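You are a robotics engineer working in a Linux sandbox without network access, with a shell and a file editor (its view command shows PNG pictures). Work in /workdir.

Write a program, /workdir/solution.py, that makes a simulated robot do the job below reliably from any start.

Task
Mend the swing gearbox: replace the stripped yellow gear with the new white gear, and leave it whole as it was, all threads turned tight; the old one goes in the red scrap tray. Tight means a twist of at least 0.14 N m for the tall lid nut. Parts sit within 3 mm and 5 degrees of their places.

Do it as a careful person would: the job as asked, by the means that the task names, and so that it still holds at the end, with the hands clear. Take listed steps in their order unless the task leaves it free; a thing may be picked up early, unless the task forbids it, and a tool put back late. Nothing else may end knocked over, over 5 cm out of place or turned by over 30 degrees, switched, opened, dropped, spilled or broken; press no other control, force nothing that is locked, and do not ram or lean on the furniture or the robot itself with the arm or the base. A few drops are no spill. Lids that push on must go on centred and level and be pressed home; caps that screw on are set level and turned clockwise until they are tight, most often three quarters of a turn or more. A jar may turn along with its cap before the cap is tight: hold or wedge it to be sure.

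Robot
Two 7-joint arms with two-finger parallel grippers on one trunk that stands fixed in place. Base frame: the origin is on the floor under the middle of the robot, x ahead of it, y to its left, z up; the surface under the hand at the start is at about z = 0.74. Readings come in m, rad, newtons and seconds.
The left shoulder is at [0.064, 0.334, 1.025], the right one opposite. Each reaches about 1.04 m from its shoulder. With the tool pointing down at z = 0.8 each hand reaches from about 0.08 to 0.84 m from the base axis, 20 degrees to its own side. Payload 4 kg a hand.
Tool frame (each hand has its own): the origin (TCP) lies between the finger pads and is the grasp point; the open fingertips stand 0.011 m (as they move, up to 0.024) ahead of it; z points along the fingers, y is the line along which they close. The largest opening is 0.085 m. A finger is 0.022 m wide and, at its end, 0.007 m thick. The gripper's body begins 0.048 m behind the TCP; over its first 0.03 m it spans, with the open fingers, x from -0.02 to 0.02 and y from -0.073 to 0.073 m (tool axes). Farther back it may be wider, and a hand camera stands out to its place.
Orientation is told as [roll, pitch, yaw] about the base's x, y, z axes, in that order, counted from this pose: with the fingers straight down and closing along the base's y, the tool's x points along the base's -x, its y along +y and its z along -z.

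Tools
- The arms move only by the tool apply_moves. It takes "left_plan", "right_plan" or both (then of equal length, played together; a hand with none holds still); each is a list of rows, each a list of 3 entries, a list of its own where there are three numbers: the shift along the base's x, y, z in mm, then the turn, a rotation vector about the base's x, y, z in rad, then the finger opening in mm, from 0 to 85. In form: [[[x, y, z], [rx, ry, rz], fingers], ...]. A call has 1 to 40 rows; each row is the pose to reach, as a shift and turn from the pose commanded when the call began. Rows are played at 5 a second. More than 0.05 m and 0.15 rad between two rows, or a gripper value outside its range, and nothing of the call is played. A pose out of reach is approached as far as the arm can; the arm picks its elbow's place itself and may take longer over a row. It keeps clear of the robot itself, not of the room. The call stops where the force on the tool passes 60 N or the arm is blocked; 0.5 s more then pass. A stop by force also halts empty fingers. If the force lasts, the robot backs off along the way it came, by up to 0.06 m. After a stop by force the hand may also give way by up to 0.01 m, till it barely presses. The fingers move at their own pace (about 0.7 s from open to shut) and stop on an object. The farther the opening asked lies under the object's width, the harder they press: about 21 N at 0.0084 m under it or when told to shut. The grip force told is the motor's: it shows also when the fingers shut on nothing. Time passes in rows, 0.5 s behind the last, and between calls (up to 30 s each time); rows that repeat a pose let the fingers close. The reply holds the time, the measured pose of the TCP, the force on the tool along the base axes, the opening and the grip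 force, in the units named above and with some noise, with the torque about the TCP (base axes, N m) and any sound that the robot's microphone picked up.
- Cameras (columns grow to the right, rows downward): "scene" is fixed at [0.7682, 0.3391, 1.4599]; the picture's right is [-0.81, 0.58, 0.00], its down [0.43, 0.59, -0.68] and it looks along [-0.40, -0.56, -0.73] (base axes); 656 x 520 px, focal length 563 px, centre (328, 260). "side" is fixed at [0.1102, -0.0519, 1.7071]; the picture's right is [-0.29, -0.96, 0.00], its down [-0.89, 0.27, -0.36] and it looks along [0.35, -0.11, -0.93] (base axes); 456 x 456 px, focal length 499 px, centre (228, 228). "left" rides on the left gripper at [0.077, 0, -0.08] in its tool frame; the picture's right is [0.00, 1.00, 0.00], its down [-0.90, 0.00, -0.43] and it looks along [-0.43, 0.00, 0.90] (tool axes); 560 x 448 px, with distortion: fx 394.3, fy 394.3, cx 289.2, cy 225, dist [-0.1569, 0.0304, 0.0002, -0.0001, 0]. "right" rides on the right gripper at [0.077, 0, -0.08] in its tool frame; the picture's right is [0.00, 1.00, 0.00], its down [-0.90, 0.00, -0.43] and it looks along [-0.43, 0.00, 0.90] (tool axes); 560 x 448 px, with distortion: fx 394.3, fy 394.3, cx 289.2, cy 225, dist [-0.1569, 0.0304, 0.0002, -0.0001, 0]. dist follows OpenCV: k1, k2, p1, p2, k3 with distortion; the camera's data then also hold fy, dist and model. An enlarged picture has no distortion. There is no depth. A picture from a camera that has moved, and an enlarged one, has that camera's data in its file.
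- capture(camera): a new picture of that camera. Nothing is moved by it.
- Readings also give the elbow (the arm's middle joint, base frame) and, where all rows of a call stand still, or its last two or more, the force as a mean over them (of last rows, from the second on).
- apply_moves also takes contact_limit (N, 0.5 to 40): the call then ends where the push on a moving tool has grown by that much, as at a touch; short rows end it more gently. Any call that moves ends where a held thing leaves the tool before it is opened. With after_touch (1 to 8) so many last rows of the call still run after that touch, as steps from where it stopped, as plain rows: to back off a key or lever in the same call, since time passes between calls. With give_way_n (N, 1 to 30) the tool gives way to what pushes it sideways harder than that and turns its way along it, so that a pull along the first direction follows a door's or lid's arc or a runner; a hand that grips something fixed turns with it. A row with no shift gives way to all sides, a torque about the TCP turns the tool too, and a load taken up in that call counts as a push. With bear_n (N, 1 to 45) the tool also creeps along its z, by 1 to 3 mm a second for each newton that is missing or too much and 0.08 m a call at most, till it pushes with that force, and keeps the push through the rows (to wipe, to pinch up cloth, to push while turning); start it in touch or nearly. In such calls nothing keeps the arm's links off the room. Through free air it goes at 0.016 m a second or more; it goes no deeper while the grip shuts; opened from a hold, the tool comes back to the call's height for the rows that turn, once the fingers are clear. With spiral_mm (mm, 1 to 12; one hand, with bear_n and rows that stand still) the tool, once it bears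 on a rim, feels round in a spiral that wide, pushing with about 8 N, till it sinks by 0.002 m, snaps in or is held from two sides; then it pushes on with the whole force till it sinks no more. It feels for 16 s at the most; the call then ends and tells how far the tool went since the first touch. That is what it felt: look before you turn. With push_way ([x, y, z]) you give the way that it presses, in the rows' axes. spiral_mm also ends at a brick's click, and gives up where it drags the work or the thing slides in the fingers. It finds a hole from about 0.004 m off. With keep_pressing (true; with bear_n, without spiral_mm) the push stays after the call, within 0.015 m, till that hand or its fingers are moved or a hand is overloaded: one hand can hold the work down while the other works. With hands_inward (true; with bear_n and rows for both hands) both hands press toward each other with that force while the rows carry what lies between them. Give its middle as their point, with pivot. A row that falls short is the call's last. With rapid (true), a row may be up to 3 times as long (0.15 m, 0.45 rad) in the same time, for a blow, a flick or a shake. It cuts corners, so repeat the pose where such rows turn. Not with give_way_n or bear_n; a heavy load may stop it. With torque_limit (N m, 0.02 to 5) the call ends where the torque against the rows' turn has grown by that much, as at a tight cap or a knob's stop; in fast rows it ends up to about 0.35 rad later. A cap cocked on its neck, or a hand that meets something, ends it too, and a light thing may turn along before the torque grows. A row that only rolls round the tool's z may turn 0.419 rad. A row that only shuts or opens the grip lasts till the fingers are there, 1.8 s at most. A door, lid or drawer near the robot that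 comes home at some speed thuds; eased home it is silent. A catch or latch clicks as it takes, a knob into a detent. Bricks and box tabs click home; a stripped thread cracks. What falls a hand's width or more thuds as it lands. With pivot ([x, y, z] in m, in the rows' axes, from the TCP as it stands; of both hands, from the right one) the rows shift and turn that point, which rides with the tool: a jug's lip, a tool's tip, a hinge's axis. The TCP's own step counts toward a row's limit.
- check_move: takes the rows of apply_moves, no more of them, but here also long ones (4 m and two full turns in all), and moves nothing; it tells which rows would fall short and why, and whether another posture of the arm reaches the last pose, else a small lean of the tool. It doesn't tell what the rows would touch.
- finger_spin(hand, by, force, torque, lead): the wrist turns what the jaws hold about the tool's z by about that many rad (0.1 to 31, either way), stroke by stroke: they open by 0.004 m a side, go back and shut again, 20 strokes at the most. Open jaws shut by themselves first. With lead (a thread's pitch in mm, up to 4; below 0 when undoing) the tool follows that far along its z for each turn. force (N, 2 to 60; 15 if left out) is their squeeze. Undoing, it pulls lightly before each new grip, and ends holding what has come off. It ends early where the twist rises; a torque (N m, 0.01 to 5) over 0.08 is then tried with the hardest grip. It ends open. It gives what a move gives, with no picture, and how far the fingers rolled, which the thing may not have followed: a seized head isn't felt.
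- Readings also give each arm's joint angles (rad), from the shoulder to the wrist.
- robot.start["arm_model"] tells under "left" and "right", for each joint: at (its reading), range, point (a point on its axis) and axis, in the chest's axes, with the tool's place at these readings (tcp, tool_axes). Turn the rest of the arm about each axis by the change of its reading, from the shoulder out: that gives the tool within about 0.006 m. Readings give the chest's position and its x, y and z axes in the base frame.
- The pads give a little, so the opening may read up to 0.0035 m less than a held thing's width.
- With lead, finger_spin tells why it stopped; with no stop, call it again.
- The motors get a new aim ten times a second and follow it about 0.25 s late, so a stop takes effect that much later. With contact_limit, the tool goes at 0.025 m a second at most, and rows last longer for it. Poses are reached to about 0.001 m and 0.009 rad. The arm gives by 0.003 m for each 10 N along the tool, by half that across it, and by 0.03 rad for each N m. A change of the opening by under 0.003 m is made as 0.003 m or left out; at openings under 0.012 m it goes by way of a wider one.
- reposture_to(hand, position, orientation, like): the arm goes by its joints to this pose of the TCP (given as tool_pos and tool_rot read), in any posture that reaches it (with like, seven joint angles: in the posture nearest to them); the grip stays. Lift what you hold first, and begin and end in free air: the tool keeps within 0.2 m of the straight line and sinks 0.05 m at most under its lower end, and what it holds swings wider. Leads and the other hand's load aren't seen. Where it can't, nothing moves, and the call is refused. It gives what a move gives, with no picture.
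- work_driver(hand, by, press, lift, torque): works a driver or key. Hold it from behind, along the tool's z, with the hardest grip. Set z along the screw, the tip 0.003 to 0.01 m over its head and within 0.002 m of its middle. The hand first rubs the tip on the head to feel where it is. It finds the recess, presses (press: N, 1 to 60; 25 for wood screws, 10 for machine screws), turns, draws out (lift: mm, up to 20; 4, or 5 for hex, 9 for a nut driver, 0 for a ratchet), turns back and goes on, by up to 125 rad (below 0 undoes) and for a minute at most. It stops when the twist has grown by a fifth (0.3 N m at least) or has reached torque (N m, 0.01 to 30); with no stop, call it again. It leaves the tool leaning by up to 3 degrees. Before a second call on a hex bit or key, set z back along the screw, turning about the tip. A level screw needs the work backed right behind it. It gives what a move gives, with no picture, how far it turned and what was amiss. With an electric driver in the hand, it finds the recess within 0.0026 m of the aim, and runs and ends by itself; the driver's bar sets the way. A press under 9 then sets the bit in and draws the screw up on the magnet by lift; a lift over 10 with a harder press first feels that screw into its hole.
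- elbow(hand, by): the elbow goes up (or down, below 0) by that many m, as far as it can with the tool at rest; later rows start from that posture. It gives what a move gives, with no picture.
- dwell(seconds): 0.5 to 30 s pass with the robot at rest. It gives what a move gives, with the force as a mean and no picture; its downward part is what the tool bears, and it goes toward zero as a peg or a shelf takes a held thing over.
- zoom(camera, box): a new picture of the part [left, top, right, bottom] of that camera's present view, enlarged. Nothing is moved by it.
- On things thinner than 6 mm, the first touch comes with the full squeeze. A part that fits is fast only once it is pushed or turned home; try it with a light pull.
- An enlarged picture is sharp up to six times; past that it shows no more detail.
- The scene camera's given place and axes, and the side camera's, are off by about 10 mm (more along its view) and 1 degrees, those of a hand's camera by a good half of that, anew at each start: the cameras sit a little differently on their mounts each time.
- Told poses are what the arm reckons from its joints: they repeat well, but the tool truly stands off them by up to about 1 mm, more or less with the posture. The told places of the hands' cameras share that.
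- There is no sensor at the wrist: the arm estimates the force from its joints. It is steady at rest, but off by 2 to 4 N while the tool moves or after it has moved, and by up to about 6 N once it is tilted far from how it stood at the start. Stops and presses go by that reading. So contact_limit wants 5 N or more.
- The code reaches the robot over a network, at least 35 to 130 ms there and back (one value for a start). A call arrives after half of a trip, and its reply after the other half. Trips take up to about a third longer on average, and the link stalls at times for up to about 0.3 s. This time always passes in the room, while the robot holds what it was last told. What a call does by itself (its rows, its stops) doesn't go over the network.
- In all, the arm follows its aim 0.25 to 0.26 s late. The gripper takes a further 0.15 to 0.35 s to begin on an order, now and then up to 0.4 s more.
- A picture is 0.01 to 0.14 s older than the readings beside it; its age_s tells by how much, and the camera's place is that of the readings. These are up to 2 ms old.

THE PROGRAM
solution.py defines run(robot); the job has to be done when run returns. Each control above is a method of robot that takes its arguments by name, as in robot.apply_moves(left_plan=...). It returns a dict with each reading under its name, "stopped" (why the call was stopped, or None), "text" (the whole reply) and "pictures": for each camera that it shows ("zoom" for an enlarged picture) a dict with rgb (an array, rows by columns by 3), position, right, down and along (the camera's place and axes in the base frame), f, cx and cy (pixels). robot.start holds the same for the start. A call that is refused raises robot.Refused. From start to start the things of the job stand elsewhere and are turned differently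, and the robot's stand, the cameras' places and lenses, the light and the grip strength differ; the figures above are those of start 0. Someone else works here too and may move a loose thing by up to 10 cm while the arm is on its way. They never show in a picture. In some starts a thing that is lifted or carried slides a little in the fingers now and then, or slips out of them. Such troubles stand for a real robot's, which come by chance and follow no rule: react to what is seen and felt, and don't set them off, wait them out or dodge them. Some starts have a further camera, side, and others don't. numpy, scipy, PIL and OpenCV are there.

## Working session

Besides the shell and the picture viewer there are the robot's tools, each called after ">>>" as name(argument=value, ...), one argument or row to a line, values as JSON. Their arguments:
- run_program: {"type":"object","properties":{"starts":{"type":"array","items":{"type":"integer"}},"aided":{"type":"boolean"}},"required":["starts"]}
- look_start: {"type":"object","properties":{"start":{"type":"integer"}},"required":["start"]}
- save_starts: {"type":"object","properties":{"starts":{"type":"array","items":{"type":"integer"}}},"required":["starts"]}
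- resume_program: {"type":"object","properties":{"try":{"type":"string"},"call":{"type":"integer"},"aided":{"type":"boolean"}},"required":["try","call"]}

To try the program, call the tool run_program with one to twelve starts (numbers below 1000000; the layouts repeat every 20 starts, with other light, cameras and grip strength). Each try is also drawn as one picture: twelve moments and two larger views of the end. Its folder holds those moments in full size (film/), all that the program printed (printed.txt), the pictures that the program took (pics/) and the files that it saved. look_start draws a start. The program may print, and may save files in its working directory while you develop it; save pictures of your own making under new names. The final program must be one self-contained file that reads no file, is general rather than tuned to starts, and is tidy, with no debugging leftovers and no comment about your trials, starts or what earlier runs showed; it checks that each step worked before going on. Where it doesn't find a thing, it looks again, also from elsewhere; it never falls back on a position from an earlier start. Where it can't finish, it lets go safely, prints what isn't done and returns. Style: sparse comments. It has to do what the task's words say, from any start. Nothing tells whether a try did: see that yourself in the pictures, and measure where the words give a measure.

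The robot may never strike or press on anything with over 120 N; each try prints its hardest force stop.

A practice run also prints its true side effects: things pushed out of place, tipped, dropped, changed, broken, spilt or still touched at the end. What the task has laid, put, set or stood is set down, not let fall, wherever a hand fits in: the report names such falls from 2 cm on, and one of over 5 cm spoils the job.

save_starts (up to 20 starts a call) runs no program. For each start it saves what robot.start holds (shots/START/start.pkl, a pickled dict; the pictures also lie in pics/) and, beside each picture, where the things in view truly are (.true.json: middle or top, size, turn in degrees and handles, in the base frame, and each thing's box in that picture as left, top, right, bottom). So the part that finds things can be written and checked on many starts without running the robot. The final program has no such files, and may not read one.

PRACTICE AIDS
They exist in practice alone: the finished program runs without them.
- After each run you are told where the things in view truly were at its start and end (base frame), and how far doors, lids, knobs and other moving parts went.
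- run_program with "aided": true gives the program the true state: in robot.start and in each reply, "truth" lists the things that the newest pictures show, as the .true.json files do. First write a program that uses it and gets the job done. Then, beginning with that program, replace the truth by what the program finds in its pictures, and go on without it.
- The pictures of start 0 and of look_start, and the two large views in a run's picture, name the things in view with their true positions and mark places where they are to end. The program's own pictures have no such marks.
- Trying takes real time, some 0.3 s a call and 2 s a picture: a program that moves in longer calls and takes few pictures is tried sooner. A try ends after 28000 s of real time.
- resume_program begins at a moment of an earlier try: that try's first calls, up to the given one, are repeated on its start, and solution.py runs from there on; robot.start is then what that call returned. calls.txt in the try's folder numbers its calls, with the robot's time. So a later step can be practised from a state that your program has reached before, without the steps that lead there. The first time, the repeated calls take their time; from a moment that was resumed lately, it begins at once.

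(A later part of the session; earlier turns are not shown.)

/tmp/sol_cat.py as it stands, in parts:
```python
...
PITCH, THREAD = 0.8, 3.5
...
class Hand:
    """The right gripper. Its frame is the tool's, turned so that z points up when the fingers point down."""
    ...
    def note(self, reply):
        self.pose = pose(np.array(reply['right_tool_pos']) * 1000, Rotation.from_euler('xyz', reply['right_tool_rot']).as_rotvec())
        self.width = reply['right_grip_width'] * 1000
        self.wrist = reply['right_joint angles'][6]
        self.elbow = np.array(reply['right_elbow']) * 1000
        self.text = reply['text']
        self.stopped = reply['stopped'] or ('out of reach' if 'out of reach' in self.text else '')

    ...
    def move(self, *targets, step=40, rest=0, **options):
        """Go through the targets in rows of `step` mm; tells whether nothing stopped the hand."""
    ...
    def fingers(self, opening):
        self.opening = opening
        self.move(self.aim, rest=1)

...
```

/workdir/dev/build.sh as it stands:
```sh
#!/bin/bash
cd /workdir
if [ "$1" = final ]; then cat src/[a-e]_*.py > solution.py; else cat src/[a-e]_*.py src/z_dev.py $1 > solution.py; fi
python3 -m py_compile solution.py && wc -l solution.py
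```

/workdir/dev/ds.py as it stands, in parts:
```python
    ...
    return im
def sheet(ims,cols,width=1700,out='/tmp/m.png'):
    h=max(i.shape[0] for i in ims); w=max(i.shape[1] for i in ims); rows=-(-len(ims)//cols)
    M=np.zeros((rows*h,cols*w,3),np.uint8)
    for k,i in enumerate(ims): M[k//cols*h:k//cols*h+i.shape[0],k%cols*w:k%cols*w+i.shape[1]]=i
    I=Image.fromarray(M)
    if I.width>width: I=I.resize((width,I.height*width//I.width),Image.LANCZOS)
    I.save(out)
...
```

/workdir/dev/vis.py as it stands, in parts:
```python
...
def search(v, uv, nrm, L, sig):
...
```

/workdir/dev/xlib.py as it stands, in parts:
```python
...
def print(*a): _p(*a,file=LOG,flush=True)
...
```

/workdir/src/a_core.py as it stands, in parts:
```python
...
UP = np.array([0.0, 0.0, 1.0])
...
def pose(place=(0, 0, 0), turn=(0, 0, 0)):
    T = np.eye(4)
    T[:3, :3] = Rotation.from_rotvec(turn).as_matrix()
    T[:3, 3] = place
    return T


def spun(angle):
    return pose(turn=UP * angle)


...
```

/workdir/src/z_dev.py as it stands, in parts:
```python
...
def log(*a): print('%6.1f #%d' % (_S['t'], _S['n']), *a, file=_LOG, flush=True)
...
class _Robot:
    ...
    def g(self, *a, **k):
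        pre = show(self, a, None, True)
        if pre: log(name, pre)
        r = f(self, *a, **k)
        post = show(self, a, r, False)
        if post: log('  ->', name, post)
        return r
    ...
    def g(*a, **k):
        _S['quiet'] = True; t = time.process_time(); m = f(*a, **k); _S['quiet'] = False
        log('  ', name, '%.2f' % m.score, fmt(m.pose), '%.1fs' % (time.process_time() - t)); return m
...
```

```bash
cd /workdir; cat > dev/lg.sh <<'E'
#!/bin/bash
# lg.sh run from to [exclude]
f=/workdir/runs/$1/log.txt
awk -v a=${2:-0} -v b=${3:-99999} '{n=$2; sub("#","",n); if (n+0>=a && n+0<=b) print}' $f | grep -v "${4:-zzzz}" | sed -E 's/ +/ /g; s/apply_ //; s/contact_limit/cl/; s/^ ?[0-9.]+ #/#/; s/stopped in row ([0-9]+) \(right hand\):/STOP\1/; s/TOUCH lies.*got/TOUCH/; s/; the commanded pose is now the measured one//; s/ ey-?[0-9.]+//; s/ q7 -?[0-9.]+//; s/\[ /[/g' | cut -c1-${W:-200}
E
for s in 40 41 45 46 47 48 49 50 51 52 53 55; do echo "== $s"; grep -n "left the tool\|thud\|reposture\|repost\|out of reach\|leant\|blocked\|snap\|crack\|click" runs/027_start$s/log.txt | sed -E 's/ +/ /g' | awk '{printf "%s ", $3; s=$0; if (s~/left the tool/) printf "LEFT "; if (s~/thud/) printf "thud "; if (s~/repost/) printf "repost "; if (s~/out of reach/) printf "OOR "; if (s~/snap/) printf "snap "; if (s~/leant|blocked/) printf "LEANT "; printf "| "}'; echo; done; echo; dev/lg.sh 027_start47 368 379 "fit \|look "; dev/lg.sh 027_start51 352 361 "fit \|look "
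```

```text
== 40
#2 repost | #6 repost | #10 repost | #14 repost | #141 repost | #151 repost | #163 repost | #209 repost | repost repost | 
== 41
#2 repost | #6 repost | #10 repost | #14 repost | #31 OOR | #32 OOR | #35 repost | #40 repost | #48 repost | 
== 45
#2 repost | #6 repost | #10 repost | #14 repost | #38 repost | #47 repost | #106 repost | #148 repost | #158 repost | #170 repost | #208 OOR | #212 OOR | #216 OOR | #220 OOR | #224 OOR | 
== 46
#2 repost | #6 repost | #10 repost | #14 repost | #61 repost | #160 repost | #170 repost | #182 repost | #210 repost | #238 repost | #258 repost | #409 snap | 
== 47
#2 repost | #6 repost | #10 repost | #14 repost | #141 repost | #151 repost | #163 repost | 
== 48
#2 repost | #6 repost | #10 repost | #14 repost | #31 OOR | #32 OOR | #35 repost | #36 OOR | #37 OOR | #41 repost | #42 OOR | #43 OOR | #47 repost | #52 repost | #62 repost | #74 repost | #133 repost | #175 repost | #185 repost | 
== 49
#2 repost | #6 repost | #10 repost | #14 repost | #148 LEFT thud | #161 repost | #206 LEFT thud | #212 OOR | #213 OOR | #217 repost | #225 repost | #229 repost | #233 repost | #237 repost | #242 repost | #250 repost | #258 repost | #259 OOR | #260 OOR | #264 repost | #271 repost | #277 repost | #281 repost | #282 OOR | #283 OOR | #286 repost | #291 repost | #300 repost | #305 repost | #313 repost | 
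== 50
#2 repost | #6 repost | #10 repost | #14 repost | #158 repost | #168 repost | #180 repost | #227 repost | #246 LEFT thud | #250 repost | #255 repost | #260 repost | #265 repost | #270 repost | #275 repost | #279 repost | #283 repost | #287 repost | #292 repost | #293 OOR | #294 OOR | #298 repost | #299 OOR | #300 OOR | #304 repost | #309 repost | #314 repost | #318 repost | #324 repost | #328 repost | #329 OOR | #330 OOR | #333 repost | #338 repost | #343 repost | #351 repost | 
== 51
#2 repost | #6 repost | #10 repost | #14 repost | #148 repost | #160 repost | #355 snap | 
== 52
#2 repost | #6 repost | #10 repost | #14 repost | #141 repost | #151 repost | #163 repost | #209 repost | #361 snap | 
== 53
#2 repost | #6 repost | #10 repost | #14 repost | #158 repost | #168 repost | #180 repost | #375 snap | 
== 55
#2 repost | #6 repost | #10 repost | #14 repost | #107 LEFT thud | #113 OOR | #114 OOR | #118 repost | #122 repost | #126 repost | #133 repost | #137 repost | #143 repost | #147 repost | #148 OOR | #149 OOR | #152 repost | 

#368 TRUE blue swing knob (0.39, -0.15, 0.877) -91.0 0
#368 4 {'cl': 10} [389.8 -150. 898.2] [0.0, -0.001, 3.121] F [-0.8 -0.9 -0.8] Tz 0.11 w20.0 g28 sw67
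#370 sight_held knob was [0.11 0.48 -34.57] r[-0.001, 0.002, -3.139]
#370 -> sight_held knob 0.5550696 local [0.54 0.19 -34.79] r[-0.002, 0.003, -3.139]
#370 -> track gearbox True [388.95 -150.38 739.27] r[-0.0, 0.003, -0.008]
#370 lower knob
#371 TRUE blue swing knob (0.389, -0.15, 0.871) -90.0 0
#371 3 [389.5 -150. 892.8] [0.0, -0.002, 3.129] F [-0.6 -0.5 -1.3] Tz 0.01 w20.0 g28 sw67
#372 TRUE blue swing knob (0.39, -0.15, 0.853) -90.0 0
#372 12 {'cl': 6} [390. -150. 874.3] [-0.002, -0.002, 3.129] F [-1.3 -1.8 0.5] Tz 0.06 w20.0 g28 sw69 STOP12 TOUCH
#373 TRUE blue swing knob (0.39, -0.151, 0.853) -90.0 1
#373 3 {'bear_n': 15, 'spiral_mm': 3} [390.1 -150.9 874.1] [-0.016, -0.004, 3.138] F [-0.7 -1.1 -0.3] Tz 0.08 w20.0 g28 sw66 the right tool went since the first touch: [-0.0001, -0.001, 0.0002] STOP3 
#373 -> lower knob True [389.42 -150.53 839.32] r[0.014, 0.007, -0.001]
#374 TRUE blue swing knob (0.39, -0.15, 0.853) -90.0 0
#374 2 [390.1 -150.9 874.1] [-0.016, -0.004, 3.14] F [-0.7 -1.7 -0.5] Tz 0.06 w33.6 g0 sw66
#375 5 [390.4 -151.3 901. ] [-0.017, -0.004, 3.14] F [-0.5 -0.4 -0.5] Tz -0.17 w33.6 g0 sw63
#377 -> track gearbox True [389.1 -150.25 739.27] r[-0.0, 0.003, -0.007]
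#377 -> sight knob True local [-0.58 -0.07 99.38] r[0.0, -0.0, 0.009]
#377 -> put knob True [388.85 -150.27 838.65] r[-0.0, 0.003, 0.002]
#378 15 [389.8 -187.8 1033.8] [0.0, 0.199, 1.571] F [-0.6 -1.3 -1.5] Tz 0.01 w85.2 g0 sw15
#352 sight_held knob was [-0.88 -0.44 -34.6 ] r[-0.0, 0.002, 3.139]
#352 -> sight_held knob 0.54303116 local [-0.75 -0.39 -34.98] r[-0.001, 0.004, 3.139]
#352 -> track gearbox True [390.54 -150.25 739.53] r[0.002, -0.002, -0.004]
#352 lower knob
#353 TRUE blue swing knob (0.389, -0.15, 0.87) -90.0 1
#353 3 [389.5 -150.2 893.2] [-0.005, 0.009, -3.14] F [-0.9 -1. -0.9] Tz 0.06 w20.0 g34 sw62
#354 TRUE blue swing knob (0.39, -0.15, 0.861) -90.0 1
#354 12 {'cl': 6} [389.8 -150. 884.2] [-0.005, 0.009, -3.14] F [-0.2 -0.9 -1.3] Tz -0.13 w20.0 g33 sw63 STOP8 TOUCH
#355 TRUE blue swing knob (0.39, -0.15, 0.851) -91.0 2
#355 3 {'bear_n': 15, 'spiral_mm': 3} [390. -151.2 874.3] [-0.033, 0.009, 3.142] F [0. -0.6 -0.4] Tz 0.01 w20.0 g33 sw60 the right tool went since the first touch: [-0.0001, -0.001, -0.0011] heard: sn
#355 -> lower knob True [391.06 -149.66 839.36] r[0.032, -0.005, -0.002]
#356 TRUE blue swing knob (0.39, -0.15, 0.851) -91.0 0
#356 2 [389.9 -151.2 874.3] [-0.033, 0.009, 3.142] F [-0.3 -1.1 -0.7] Tz 0.0 w34.5 g0 sw60
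#357 5 [389.9 -151.6 901.8] [-0.033, 0.009, 3.142] F [0.2 -0.8 -2.2] Tz 0.04 w34.5 g0 sw57
#359 -> track gearbox True [390.57 -150.22 739.56] r[0.002, -0.002, -0.004]
#359 -> sight knob True local [0.03 0.07 99.22] r[-0.0, -0.0, 0.001]
#359 -> put knob True [390.43 -150.32 838.78] r[0.001, -0.002, -0.003]
#360 15 [390.7 -187.4 1033.9] [-0.002, 0.201, 1.567] F [-2.2 -1. -2.7] Tz -0.02 w85.1 g0 sw9
```

```bash
cd /workdir && grep -n "TRUE table fan" runs/027_start40/log.txt | sed -E 's/ +/ /g' | head -20; grep " take \| put \| screw \| unscrew \| seek " runs/027_start40/log.txt | grep -v -- "->" | awk '{printf "%s %s %s | ", $2,$3,$NF}'; echo; grep "#373" runs/027_start47/log.txt | head -2 | tail -1 | cut -c100-; dev/lg.sh 027_start47 1 16 "fit \|look \|TRUE" | cut -c1-130
```

```text
7: 5.9 #1 TRUE table fan motor (0.439, -0.147, 0.795) -90.0 0
672: 721.0 #296 TRUE table fan motor (0.435, -0.153, 0.795) -86.0 0
681: 759.9 #299 TRUE table fan motor (0.424, -0.152, 0.795) -86.0 0
724: 781.1 #313 TRUE table fan motor (0.424, -0.153, 0.795) -85.0 0
731: 788.5 #314 TRUE table fan motor (0.423, -0.153, 0.795) -85.0 0
762: 877.3 #334 TRUE table fan motor (0.424, -0.153, 0.795) -85.0 0
#33 seek gear | #42 take knob | #49 put knob | #59 take nut | #66 unscrew nut | #89 put nut | #99 take nut | #106 unscrew nut | #129 put nut | #139 take lid | #149 put lid | #161 take spring | #171 put spring | #181 take gear | #189 put gear | #199 take gear | #207 put gear | #219 take spring | #227 put spring | #237 take lid | #245 put lid | #255 take nut | #263 put nut | #269 screw nut | #306 take nut | #313 unscrew nut | #348 put nut | #354 screw nut | #385 take nut | #395 put nut | #401 screw nut | #432 take knob | #440 put knob | 
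138] F [-0.7 -1.1 -0.3] Tz 0.08 w20.0 g28 ey-0.21 sw66 q7 -0.22 the right tool went since the first touch: [-0.0001, -0.001, 0.0002] stopped in row 3 (right hand): it sank and bears again, or is held from two sides; the commanded pose is now the measured one
#1 0 [337.3 -312.7 1045.8] [0.0, -0.002, 0.0] F [-0.5 0.1 0.7] Tz 0.07 w85.2 g0 sw406 left joints allow a turn about the tool's z 
#2 repost 0 [389.7 -296.4 1076.3] [-0.002, 0.349, 1.568] F [-0.4 -1.2 -1.1] Tz -0.07 w85.2 g0 sw-15
#3 2 {'cl': 10} [390.3 -297.1 1076.4] [-0.002, 0.348, 1.567] F [-0.3 -1.2 -0.9] Tz -0.07 w85.2 g0 sw-15
#5 8 [399.9 -130. 1030.4] [0.0, 0.001, 1.574] F [-1.3 -1.5 0.1] Tz -0.11 w85.2 g0 sw-2
#6 repost 0 [399.7 -130.2 1029.4] [0.0, 0.001, 1.574] F [-1.6 -1.3 -0.3] Tz -0.02 w85.2 g0 sw-15
#7 6 [390.4 -126.4 1077.7] [-0.004, 0.353, 1.566] F [-0.1 -1.3 -0.9] Tz 0.01 w85.2 g0 sw-3
#9 6 [399.7 -130.1 1030.4] [0.0, -0.003, 1.569] F [-1.2 -0.5 0.1] Tz 0.02 w85.2 g0 sw-18
#10 repost 0 [399.7 -130.1 1030.4] [0.0, -0.003, 1.569] F [-1.2 -0.7 0.1] Tz 0.03 w85.2 g0 sw-17
#11 8 [389.9 43. 1075.9] [0.0, 0.351, 1.571] F [-0.5 -1.7 0.6] Tz 0.12 w85.2 g0 sw-7
#12 find_gearbox 0.86 [391.82 -151.64 743.03] r[-0.002, -0.005, -0.005] 3.4s
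#13 8 [399.8 -129.9 1029.6] [0.0, 0.002, 1.576] F [-0.3 -1.5 -1.4] Tz 0.0 w85.2 g0 sw-20
#14 repost 0 [400. -129.7 1029.5] [0.0, 0.002, 1.576] F [-0.4 -1.6 -1.3] Tz 0.0 w85.2 g0 sw-20
#15 7 [391.2 -159.9 913.3] [0.0, 0.002, 1.567] F [1.2 -0.4 -0.4] Tz 0.07 w85.2 g0 sw-9
```

```bash
cd /workdir && python3 - <<'E'
import re,glob,numpy as np
import matplotlib; matplotlib.use('Agg'); import matplotlib.pyplot as plt
fig,ax=plt.subplots(2,2,figsize=(15,10))
for f in sorted(glob.glob('runs/027_*/log.txt')):
    D=[]
    for l in open(f):
        m=re.search(r'#(\d+) .*?\[ *([-\d.]+) +([-\d.]+) +([-\d.]+) *\] \[([-\d.e]+), ([-\d.e]+), ([-\d.e]+)\].* ey([-\d.]+) sw([-\d]+) q7 ([-\d.]+)',l)
        if m: D.append([float(x) for x in m.groups()])
    D=np.array(D)[1:]; yaw=(D[:,6]-.45)%(2*np.pi)+.45; side=D[:,8]+45*(2.8-yaw)
    ax[0,0].scatter(yaw+np.random.randn(len(yaw))*.03,side,s=4); ax[0,1].scatter(D[:,2],D[:,7],s=4); ax[1,0].scatter(yaw,D[:,9],s=4); ax[1,1].plot(D[:,0],D[:,8],lw=.6)
for a in ax.ravel(): a.grid()
plt.tight_layout(); plt.savefig('/tmp/m.png',dpi=70)
E
W=260 dev/lg.sh 027_start40 288 304 "fit \|look " | sed 's/TRUE tall lid nut/nut/'| grep -v "TRUE new\|TRUE gearbox\|TRUE clutch\|TRUE black"
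```

```text
#288 32 [390. -108.9 855.3] [-0.003, 0.003, -0.38] F [0.1 -0.4 1.7] Tz -0.14 w31.7 g0 sw41
#289 2 [390. -108.5 855.7] [0.0, 0.0, -0.381] F [-0.3 0.2 0.7] Tz -0.06 w19.5 g17 sw42
#290 nut (0.39, -0.108, 0.822) 8.0 0
#290 32 [389.9 -108.1 855.4] [-0.001, -0.002, 1.197] F [1.1 -1.1 2.2] Tz -0.04 w20.1 g18 sw21
#291 2 [389.9 -108.1 855.4] [-0.001, -0.002, 1.197] F [1. -1.2 1.3] Tz -0.09 w30.7 g0 sw21
#292 16 [390. -108.2 855.3] [-0.002, 0.005, -2.782] F [0.3 -0.1 -0.7] Tz -0.13 w30.7 g0 sw31
#293 nut (0.39, -0.108, 0.822) 2.0 0
#293 finger 0 {'by': 5.0, 'force': 20, 'torque': 0.2, 'lead': 0.8} [390. -108.2 855.3] [0.0, -0.004, -2.854] F [-0.2 0.2 1. ] Tz -0.23 w29.0 g0 sw29 fingers rolled: 0.035 strokes: 2 stopped: the twist at the wrist rose to the torque asked for
#294 2 [390. -108.2 855.3] [0.0, -0.004, -2.854] F [-0.2 0.2 1.1] Tz -0.24 w32.3 g0 sw29
#295 1 [389.9 -108. 855.4] [0.0, -0.003, -2.782] F [1.1 0.8 0.9] Tz -0.23 w32.3 g0 sw29
#296 nut (0.383, -0.117, 0.822) -60.0 0
#296 nut (0.417, -0.007, 0.772) -58.0 0
#296 TRUE table fan motor (0.435, -0.153, 0.795) -86.0 0
#296 finger 0 {'by': 5.0, 'force': 20, 'torque': 0.2, 'lead': 0.8} [382.9 -117.4 857.5] [0.0, 0.0, 1.642] F [-0.5 -0.3 1. ] Tz -0.14 w29.7 g0 sw23 fingers rolled: 4.992 strokes: 4
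#297 2 [382.9 -117.4 857.5] [0.0, 0.0, 1.642] F [-0.5 -0.4 1. ] Tz -0.15 w29.7 g0 sw23
#298 nut (0.383, -0.117, 0.822) -59.0 0
#298 13 [390.3 -109.2 855. ] [0.0, 0.004, -2.78] F [0.6 -0.4 0.4] Tz -0.25 w29.7 g0 sw33
#299 nut (0.372, -0.117, 0.822) -58.0 0
#299 TRUE table fan motor (0.424, -0.152, 0.795) -86.0 0
#299 finger 0 {'by': 5.0, 'force': 20, 'torque': 0.2, 'lead': 0.8} [392.8 -113.5 856.9] [0.004, 0.005, -2.958] F [-0.7 0.3 1.3] Tz -0.21 w0.0 g25 sw30 fingers rolled: 0.89 strokes: 3 stopped: the grip shut on nothing
#300 2 [392.8 -113.5 857. ] [0.004, 0.003, -2.958] F [0.2 -0.3 2.4] Tz -0.22 w30.7 g0 sw30
#301 2 [389.9 -108.3 854.6] [-0.004, 0.0, -2.784] F [0.4 -0.2 1. ] Tz -0.22 w30.7 g0 sw32
#302 finger 0 {'by': 5.0, 'force': 20, 'torque': 0.2, 'lead': 0.8} [391.1 -108.2 855.7] [-0.002, 0.0, -2.784] F [1.2 0.1 -0.7] Tz -0.17 w0.0 g22 sw30 fingers rolled: 0.0 strokes: 0 stopped: the jaws are shut, and hold nothing
#302 -> screw lid nut False [389.82 -108.66 800.96] r[-0.0, -0.0, 0.001]
#303 2 [391.1 -108.2 855.7] [-0.004, 0.0, -2.784] F [0.9 0.2 -0.7] Tz -0.16 w30.7 g0 sw30
#304 5 [391.5 -107.9 878.5] [-0.004, 0.0, -2.784] F [0.9 0.8 0. ] Tz -0.29 w30.7 g0 sw31Traceback (most recent call last):
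  File "<stdin>", line 2, in <module>
ModuleNotFoundError: No module named 'matplotlib'
```

View /tmp/m.png

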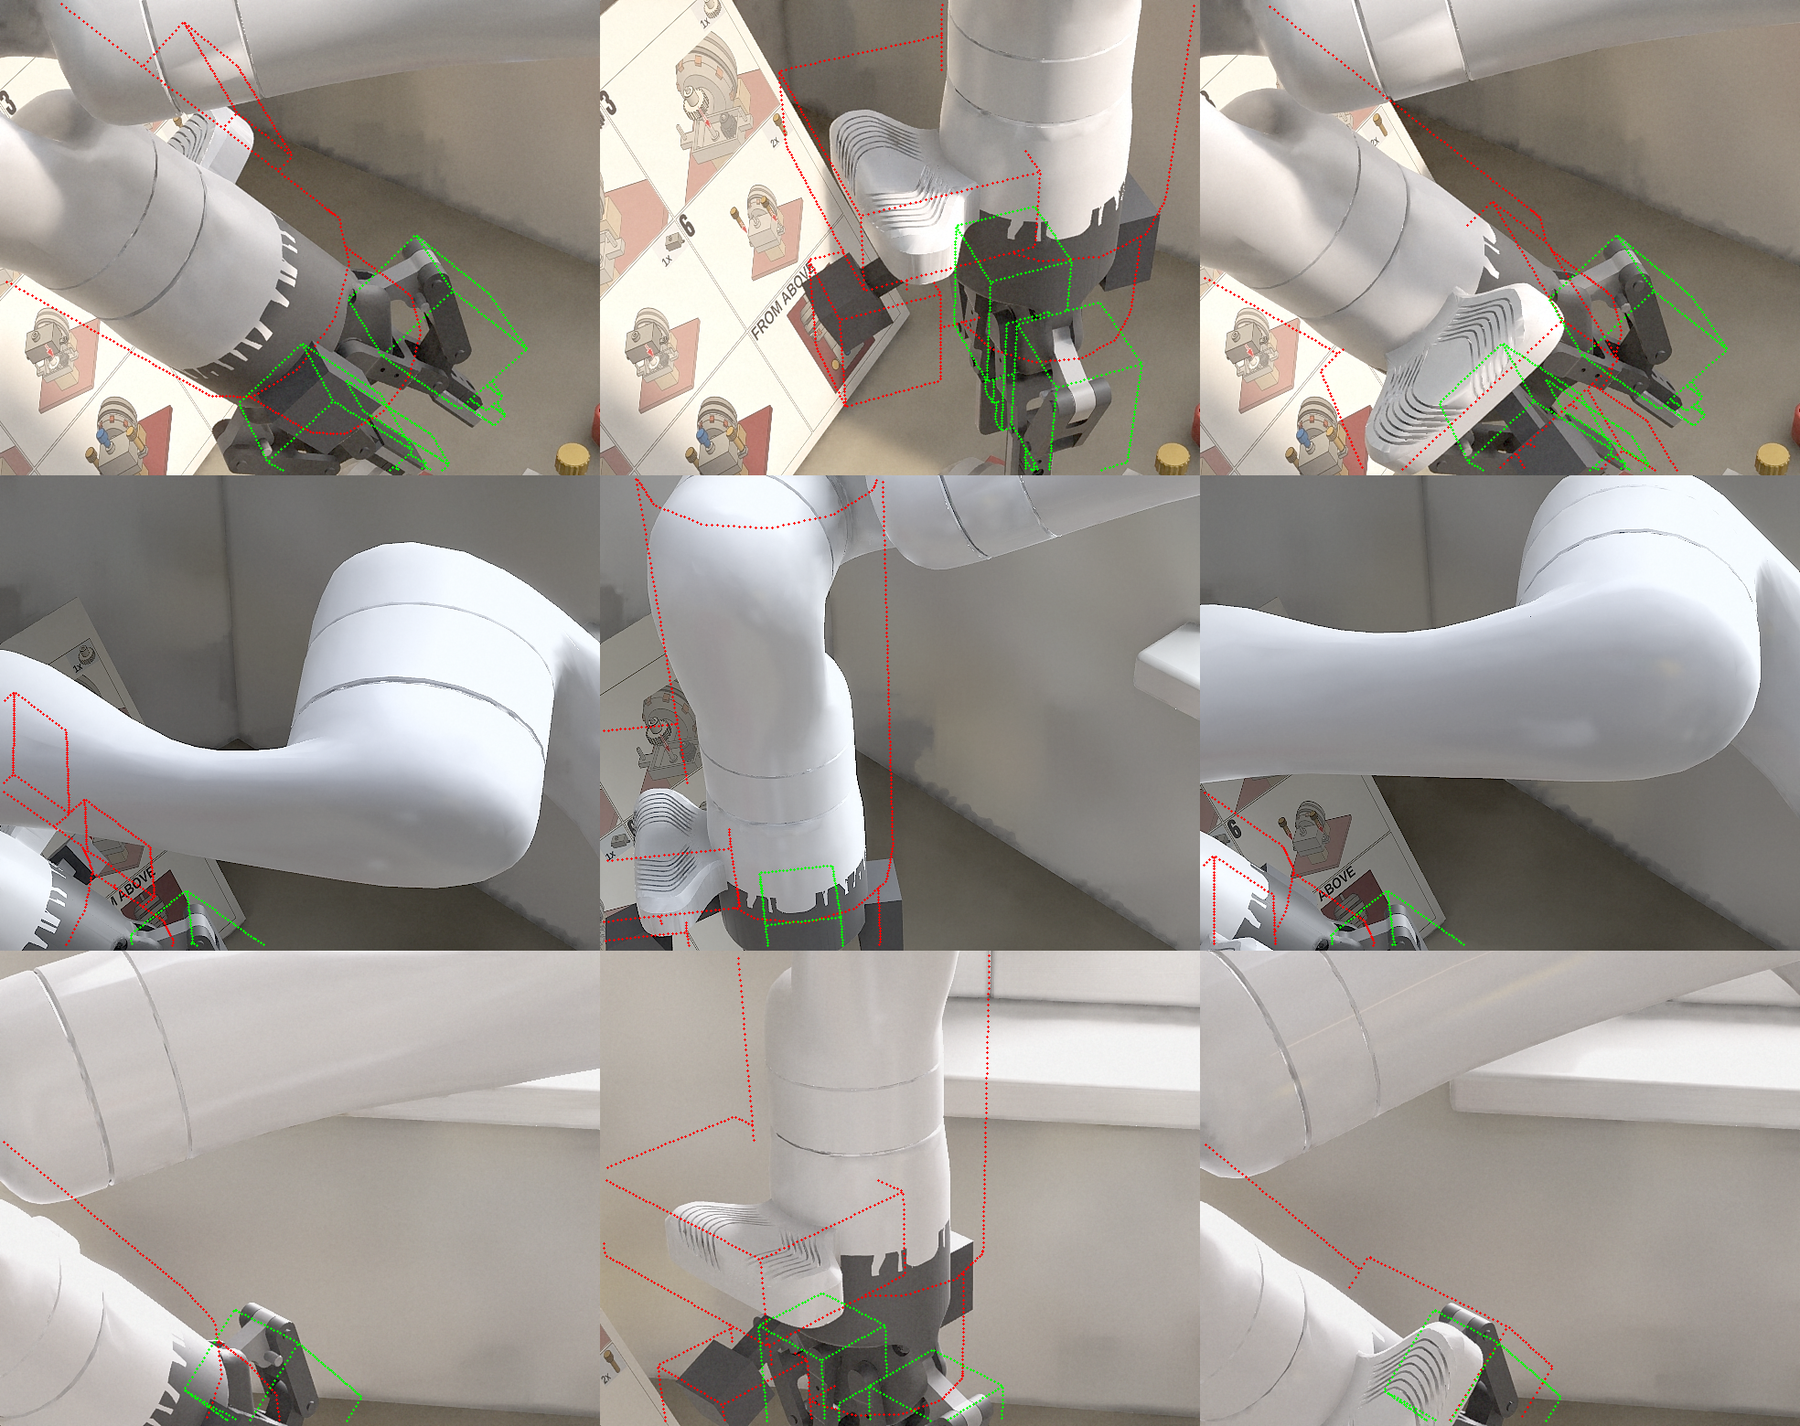

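```bash
cd /workdir && python3 - <<'E'
import re,glob,numpy as np
for f in sorted(glob.glob('runs/027_*/log.txt')):
    on=False; out=[]
    for l in open(f):
        if ' screw lid' in l and '->' not in l: on=True; out=[]
        if on:
            m=re.search(r'TRUE tall lid nut \(([\d.]+), ([-\d.]+), (0.82\d)\) ([-\d.]+)',l)
            if m: out.append('%s/%s'%(m[4][:-2],m[3][3:]))
            m=re.search(r'Tz ([-\d.]+) w([\d.]+) g(\d+)',l)
            if m and 'finger' in l: out.append('[FS %s %s%s]'%(m[1],re.search(r'rolled: ([-\d.]+)',l)[1],' T' if 'rose' in l else ''))
            elif m and re.search(r' 32 ',l) and int(m[3])>0: out.append('(g%s %s)'%(m[3],m[1]))
        if '-> screw' in l: on=False; print(f[14:16],*out)
S=[]
for f in sorted(glob.glob('runs/027_*/log.txt')):
    for l in list(open(f))[12:]:
        m=re.search(r'#(\d+) .*?\[ *([-\d.]+) +([-\d.]+) +([-\d.]+) *\] \[([-\d.e]+), ([-\d.e]+), ([-\d.e]+)\].* ey([-\d.]+) sw([-\d]+) q7 ([-\d.]+)',l)
        if m: S.append([float(x) for x in m.groups()])
D=np.array(S); yaw=(D[:,6]-.45)%(2*np.pi)+.45; side=D[:,8]+45*(2.8-yaw)
for lo,hi in((.4,1.1),(1.1,1.4),(1.4,1.8),(1.8,2.8),(2.8,3.3),(3.3,4),(4,5),(5,6.8)):
    for y0,y1 in((-500,-270),(-270,-80),(-80,300)):
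        k=(yaw>lo)&(yaw<=hi)&(D[:,2]>y0)&(D[:,2]<=y1)
        if k.sum(): print((lo,hi),(y0,y1),k.sum(),'side',np.percentile(side[k],[0,10,50,90,100]).round(),'ey',D[k,7].min(),'q7',D[k,9].min(),D[k,9].max())
E
```

```text
40 -95/25 -5/24 (g17 -0.17) 85/24 (g17 -0.19) 175/23 (g16 -0.15) -94/22 (g17 -0.13) 8/22 (g18 -0.04) 2/22 [FS -0.23 0.035 T] -60/22 [FS -0.14 4.992] -59/22 -58/22 [FS -0.21 0.89] [FS -0.17 0.0]
40 -3/25 -3/25 86/24 (g17 -0.15) 176/24 (g17 -0.2) -94/23 (g17 -0.2) -4/22 (g17 -0.2) 100/22 (g18 -0.1) 96/22 [FS -0.28 0.035 T] 93/22 [FS -0.1 0.035 T]
40 -91/25 -1/24 (g17 -0.3) 93/22 90/24 (g16 -0.22) -180/23 (g17 -0.17) -89/22 (g18 -0.24) 93/22 19/22 (g17 -0.07) 9/22 [FS -0.19 0.384 T] 4/22 [FS -0.17 0.017 T]
46 -88/25 2/24 (g21 0.04) 92/24 (g20 -0.21) -178/23 (g23 -0.01) -88/22 (g21 -0.14) 11/22 (g21 -0.02) -2/22 [FS -0.08 0.035 T] [FS 0.02 0.035 T]
46 -94/25 -4/24 (g21 -0.1) -2/22 86/24 (g21 -0.04) 85/24 176/23 (g21 -0.11) -2/22 -94/22 (g20 -0.1) -95/22 6/22 (g22 0.05) -2/22 3/22 [FS -0.06 0.035 T] -2/22 [FS -0.14 0.035 T]
47 -87/25 4/24 (g21 0.13) 94/24 (g24 -0.02) -175/23 (g21 -0.01) -85/22 (g24 0.05) 14/22 (g20 0.2) 0/22 [FS 0.02 0.035 T] -1/22 [FS -0.04 0.035 T]
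47 -87/25 3/24 (g21 0.01) 0/22 94/24 (g22 0.12) 93/24 -176/23 (g20 0.1) 0/22 -86/22 (g20 0.06) 19/22 (g20 0.04) 4/22 [FS -0.04 0.035 T] 0/22 -1/22 [FS -0.05 0.035 T]
51 -88/25 3/24 (g24 0.02) 2/24 93/24 (g24 -0.14) -177/23 (g25 -0.07) -86/22 (g24 -0.02) 7/22 (g28 0.04) 4/22 [FS -0.08 0.035 T] 2/22 [FS 0.1 0.035 T]
51 -87/25 4/24 (g25 -0.13) 2/22 94/24 (g24 -0.19) -175/23 (g24 -0.04) -85/23 (g24 -0.19) 2/22 10/22 (g25 0.22) 5/22 [FS -0.11 0.035 T] 3/22 [FS -0.08 0.035 T]
52 -98/25 -7/24 (g11 0.2) 84/24 (g11 0.26) 175/23 (g11 0.07) -95/22 (g12 0.15) 12/22 (g12 0.0) -2/22 [FS 0.27 0.035 T] [FS 0.23 0.035 T]
52 -89/25 1/24 (g11 0.17) -2/22 91/24 (g11 0.09) -178/23 (g11 0.19) -87/23 (g12 0.18) -2/22 25/22 (g11 0.15) 4/22 [FS 0.13 0.471 T] 1/22 [FS 0.12 0.035 T]
53 -87/25 3/24 (g20 0.27) 94/24 (g23 0.03) 93/24 -177/23 (g24 0.39) -87/22 (g20 0.21) 16/22 (g23 0.33) -1/22 [FS 0.15 0.035 T] -3/22 [FS 0.27 0.035 T]
53 -80/25 -3/22 11/24 (g21 0.17) 102/24 (g24 0.1) 103/24 -3/22 -167/23 (g24 0.08) -76/23 (g20 0.12) -75/23 -3/22 25/22 (g22 0.2) 14/22 [FS 0.13 0.297 T] 5/22 [FS 0.19 0.017 T]
(0.4, 1.1) (-500, -270) 13 side [102. 103. 105. 107. 107.] ey -0.22 q7 -1.81 -1.75
(0.4, 1.1) (-270, -80) 303 side [ 53.  87. 117. 176. 202.] ey -0.23 q7 -2.54 -1.7
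(0.4, 1.1) (-80, 300) 18 side [ 65.  67.  92. 162. 163.] ey -0.11 q7 -2.88 -2.42
(1.1, 1.4) (-270, -80) 130 side [ 44.  79. 100. 155. 164.] ey -0.21 q7 -2.3 -1.57
(1.1, 1.4) (-80, 300) 57 side [ 57.  61. 131. 151. 159.] ey -0.16 q7 -2.57 -1.97
(1.4, 1.8) (-500, -270) 11 side [-42. -41. -31.  27.  42.] ey -0.4 q7 -2.23 -1.57
(1.4, 1.8) (-270, -80) 526 side [-144.   27.   38.   91.  165.] ey -0.43 q7 -3.07 -1.04
(1.4, 1.8) (-80, 300) 570 side [  2.  42.  68. 133. 171.] ey -0.21 q7 -2.54 -1.52
(1.8, 2.8) (-270, -80) 104 side [22. 23. 27. 76. 91.] ey -0.28 q7 -1.34 -0.42
(1.8, 2.8) (-80, 300) 28 side [36. 39. 41. 42. 83.] ey -0.15 q7 -2.12 -1.58
(2.8, 3.3) (-500, -270) 62 side [-2.  4. 18. 28. 61.] ey -0.35 q7 -0.03 0.94
(2.8, 3.3) (-270, -80) 316 side [-26.   7.  24.  69.  90.] ey -0.3 q7 -0.72 0.07
(3.3, 4) (-500, -270) 1 side [-0. -0. -0. -0. -0.] ey -0.33 q7 0.83 0.83
(3.3, 4) (-270, -80) 100 side [-37.  -2.  11.  50.  56.] ey -0.34 q7 -0.47 0.55
(3.3, 4) (-80, 300) 11 side [-131. -129. -126. -123. -115.] ey -0.37 q7 -0.04 0.01
(4, 5) (-270, -80) 12 side [-31. -31. -27. -23.  -8.] ey -0.32 q7 0.95 1.32
(5, 6.8) (-500, -270) 13 side [-67. -67. -67. -63. -62.] ey -0.39 q7 2.35 2.41
(5, 6.8) (-270, -80) 411 side [-149. -109.  -66.  -34.  -16.] ey -0.4 q7 1.51 2.27
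```

```bash
cd /workdir
grep -n " screw lid" runs/027_start47/log.txt | head -1; dev/lg.sh 027_start47 283 293 "fit \|look \|TRUE"
cat > dev/x_tight.py <<'E'

def _x(robot):
    _S['job'] = type('J', (), dict(things=[]))()
    hand = Hand(robot); hand.opening = 31; at = hand.pose[:3, 3].copy()
    def nut(rep): return [(t['yaw'], t['centre']) for t in rep.get('truth', []) if 'nut' in t['name'] and t['centre'][2] > .8]
    hand.move(pose(at) @ spun(5.9)); hand.fingers(15)
    hand.move(pose(at - UP * .5) @ spun(5.9 - 3.6)); hand.fingers(31)
    for torque in (0.05, 0.08, 0.11, 0.14, 0.14, 0.17, 0.2, 0.2, 0.25, 0.3, 0.35, 0.4, 0.5, 0.6, 0.8):
        hand.move(pose(at - UP * .6) @ spun(3.5), rest=1)
        rep = robot.finger_spin(hand='right', by=1.5, force=20, torque=torque, lead=PITCH)
        hand.note(rep); hand.aim = hand.pose; hand.opening = 31
        print(torque, nut(rep), hand.stopped, [l for l in rep['text'].split('\n') if 'rolled' in l or 'heard' in l])
_run = _x
E
dev/build.sh dev/x_tight.py
```

```text
659: 584.6 #282 screw lid nut
#283 15 [389.7 -108.2 859. ] [0.003, 0.002, 1.035] F [1.6 0.1 -1.5] Tz 0.05 w20.0 g31 sw89
#284 2 [389.2 -108.3 858.6] [0.005, 0.002, 1.035] F [-0.6 -0.9 -1.2] Tz 0.06 w31.6 g0 sw89
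#285 33 [389. -108.2 858.3] [-0.002, 0.002, -0.377] F [-1.8 0.1 -1.3] Tz 0.02 w31.6 g0 sw102
#286 2 [389.7 -108.1 858.6] [-0.002, 0.002, -0.377] F [-1.7 -0.3 -1.6] Tz -0.01 w20.0 g21 sw102
#287 32 [389.9 -107.8 858. ] [0.0, -0.002, 1.199] F [1.2 -1.6 -1.1] Tz 0.13 w20.0 g21 sw90
#288 2 [389.9 -107.8 858. ] [0.0, -0.002, 1.199] F [1. -1.3 -1. ] Tz 0.1 w30.8 g0 sw90
#289 32 [390. -108. 858.] [0.0, -0.004, -0.384] F [-2.4 -1.3 -1.1] Tz -0.01 w30.8 g0 sw103
#290 2 [389.9 -108.1 858.1] [0.0, -0.004, -0.38] F [-2.4 -1.1 -1. ] Tz 0.05 w20.0 g24 sw103
#291 32 [389.8 -107.9 857.3] [0.0, -0.003, 1.201] F [-0.2 -0.6 -0.6] Tz -0.02 w20.0 g24 sw92
#292 2 [389.8 -107.9 857.4] [0.0, -0.003, 1.201] F [0. -0.1 -0.5] Tz -0.01 w30.8 g0 sw92
#293 32 [389.4 -107.5 857.4] [0.0, -0.003, -0.377] F [-0.1 -0.4 -0.6] Tz 0.04 w30.8 g0 sw103
1126 solution.py
```

>>> resume_program(
  try="027_start47",
  call=300,
  aided=true,
)

```text
start 47: the program ran to its end; ended at 846 s after 34 calls; force stops 0; side effects: none; picture: runs/028_start47/film.png
truly, at the start (base frame, m): new white gear middle [0.311, -0.121, 0.75], turned -99.0 degrees; gearbox lid middle [0.39, -0.157, 0.816], turned -90.0 degrees; tall lid nut middle [0.39, -0.108, 0.822], turned -90.0 degrees; tall lid nut middle [0.39, -0.206, 0.822], turned -90.0 degrees; blue swing knob middle [0.39, -0.15, 0.851], turned -90.0 degrees; scrap top [0.396, -0.326, 0.744], turned -127.0 degrees; red scrap tray middle [0.396, -0.326, 0.754], turned -127.0 degrees; table fan motor middle [0.439, -0.147, 0.795], turned -90.0 degrees; gearbox parts board middle [0.355, 0.035, 0.75], turned -90.0 degrees; gearbox leaflet middle [0.731, -0.103, 0.873], turned -92.0 degrees
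truly, at the end (base frame, m): new white gear middle [0.38, -0.161, 0.802], turned -19.0 degrees; gearbox lid middle [0.38, -0.168, 0.817], turned -85.0 degrees; tall lid nut middle [0.376, -0.119, 0.822], turned -58.0 degrees; tall lid nut middle [0.416, -0.006, 0.772], turned -57.0 degrees; blue swing knob middle [0.292, 0.069, 0.764], turned 180.0 degrees; stripped yellow gear middle [0.396, -0.306, 0.754], turned -76.0 degrees; scrap top [0.396, -0.326, 0.744], turned -127.0 degrees; table fan motor middle [0.428, -0.154, 0.795], turned -85.0 degrees; gearbox parts board middle [0.355, 0.035, 0.75], turned -90.0 degrees; red scrap tray middle [0.396, -0.326, 0.754], turned -127.0 degrees; gearbox leaflet middle [0.731, -0.103, 0.873], turned -92.0 degrees; red work shorts middle [0.437, 0.395, 0.767], its own corners (two of the hem, then the upper outer ends) [[0.48, 0.357, 0.741], [0.475, 0.484, 0.741], [0.477, 0.425, 0.753], [0.526, 0.395, 0.741]], the middle of its top edge [0.461, 0.536, 0.774], 24% lying open
0.05 [(35.0, [0.39, -0.108, 0.822])] the twist at the wrist rose to the torque asked for ['fingers rolled: 0.559']
0.08 [(21.0, [0.39, -0.108, 0.822])] the twist at the wrist rose to the torque asked for ['fingers rolled: 0.035']
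0.11 [(19.0, [0.39, -0.108, 0.822])] the twist at the wrist rose to the torque asked for ['fingers rolled: 0.017']
0.14 [(14.0, [0.39, -0.108, 0.822])] the twist at the wrist rose to the torque asked for ['fingers rolled: 0.035']
0.14 [(6.0, [0.39, -0.108, 0.822])] the twist at the wrist rose to the torque asked for ['fingers rolled: 0.017']
0.17 [(3.0, [0.39, -0.108, 0.822])] the twist at the wrist rose to the torque asked for ['fingers rolled: 0.035']
0.2 [(1.0, [0.39, -0.108, 0.822])] the twist at the wrist rose to the torque asked for ['fingers rolled: 0.017']
0.2 [(0.0, [0.39, -0.108, 0.822])] the twist at the wrist rose to the torque asked for ['fingers rolled: 0.035']
0.25 [(-6.0, [0.39, -0.108, 0.822])] the twist at the wrist rose to the torque asked for ['fingers rolled: 0.192']
0.3 [(-40.0, [0.389, -0.109, 0.822])]  ['fingers rolled: 1.501']
0.35 [(-56.0, [0.387, -0.112, 0.822])]  ['fingers rolled: 1.501']
0.4 [(-66.0, [0.382, -0.118, 0.822])]  ['fingers rolled: 1.501']
0.5 [(-60.0, [0.378, -0.12, 0.822])] the grip shut on nothing ['fingers rolled: 0.541']
0.6 [(-59.0, [0.376, -0.119, 0.822])] the jaws are shut, and hold nothing ['fingers rolled: 0.0']
0.8 [(-58.0, [0.376, -0.119, 0.822])] the jaws are shut, and hold nothing ['fingers rolled: 0.0']
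t=846 elbow -0.26 calls 34
```

```bash
cd /workdir
W=170 dev/lg.sh 027_start41 28 58 "fit \|look \|TRUE\|repost" | grep -v "^#[0-9]* [0-9]* \[.*w85" | head -40; echo; W=330 dev/lg.sh 027_start45 206 212 "fit \|look \|TRUE" | sed 's/F \[.*w31//'; grep "#208" runs/027_start45/log.txt | head -1 | cut -c100-400
```

```text
#28 -> find_support tray None [459.74 -374.63 739.88] r[0.0, -0.0, 0.593]
#28 find_support board
#28 find_oblong 0.37 [443.61 105.78 739.9 ] r[0.001, 0.0, 2.706] 0.6s
#33 -> find_support board None [444.2 105.65 739.75] r[0.0, -0.0, -0.438]
#33 seek new gear
#38 find_part 0.69 [490.77 7.33 748.39] r[0.512, -0.351, 0.161] 0.8s
#46 find_part 0.55 [490.77 6.89 749.17] r[0.513, -0.348, 0.16] 1.6s
#46 -> seek new gear None [490.77 6.89 749.17] r[0.513, -0.348, 0.16]
#46 take new gear
#47 8 [399.7 -130.3 1030.1] [0.0, -0.003, 1.572] F [0. -1.6 -1.6] Tz -0.03 w31.6 g0 sw-26
#49 18 [477.1 -23.7 898.4] [-0.484, 0.403, -2.941] F [1.2 -1.6 1.1] Tz 0.17 w31.6 g0 sw-91
#50 22 {'cl': 10} [476.7 -21.3 805.2] [-0.477, 0.403, -2.935] F [-0.3 -1.3 0.6] Tz 0.01 w31.6 g0 sw-106 STOP22 TOUCH
#51 3 [476.6 -21.6 829.8] [-0.48, 0.403, -2.937] F [0.1 0.1 -0.8] Tz -0.06 w31.6 g0 sw-103
#53 -> track table True [0. 0. 739.89] r[0.0, 0.0, 0.0]
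#53 -> sight new gear True local [490.76 6.16 8.44] r[0.512, -0.349, 0.167]
#54 8 {'cl': 10} [477.5 -21.4 803.9] [-0.47, 0.406, -2.932] F [-2.2 -0.5 3.4] Tz -0.19 w31.6 g0 sw-103 STOP8 TOUCH
#55 3 [477.3 -21.1 829.2] [-0.474, 0.407, -2.934] F [-0.7 0.2 0.3] Tz -0.03 w31.6 g0 sw-101
#57 -> track table True [0. 0. 739.89] r[0.0, 0.0, 0.0]
#57 -> sight new gear True local [490.47 6.05 7.95] r[0.512, -0.347, 0.167]
#58 8 {'cl': 10} [477.6 -21.5 803.3] [-0.461, 0.411, -2.927] F [0. -0.5 0.9] Tz 0.04 w31.6 g0 sw-100 STOP8 TOUCH

#206 -> track tray True [308.95 -425.88 739.58] r[-0.0, 0.0, 0.349]
#206 -> sight old gear True local [7.7 18.53 4.08] r[0.0, 0.001, -0.285]
#206 -> put old gear True [309.84 -405.83 743.65] r[0.0, 0.001, 0.064]
#206 take new gear
#207 14 [259.3 -259.3 897.4] [0.001, 0.002, 1.487] .6 g0 sw-57
#208 21 {'cl': 10} [260.6 -258.9 814. ] [0.004, 0.007, 1.489] .6 g0 sw-200 right hand out of reach, approached as far as the arm can: row 18 (row 18: joint 4, 7 at its end (1 is at the shoulder); short by 0.006 m and 0.0 rad)
#209 3 [260.7 -258.1 838.7] [0.007, 0.002, 1.487] .6 g0 sw-203
#211 -> track table True [0. 0. 739.64] r[0.0, 0.0, 0.0]
#211 -> sight new gear True local [258.55 -258.89 0.62] r[0.002, 0.0, 0.202]
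#212 10 {'cl': 10} [260.6 -258.3 812.3] [0.009, 0.002, 1.487] .6 g0 sw-200 right hand out of reach, approached as far as the arm can: row 7 (row 7: joint 4, 7 at its end (1 is at the shoulder); short by 0.006 m and 0.0 rad)
.5 -1.1 -0.4] Tz 0.05 w31.6 g0 ey-0.42 sw-200 q7 -3.07 right hand out of reach, approached as far as the arm can: row 18 (row 18: joint 4, 7 at its end (1 is at the shoulder); short by 0.006 m and 0.0 rad)
```

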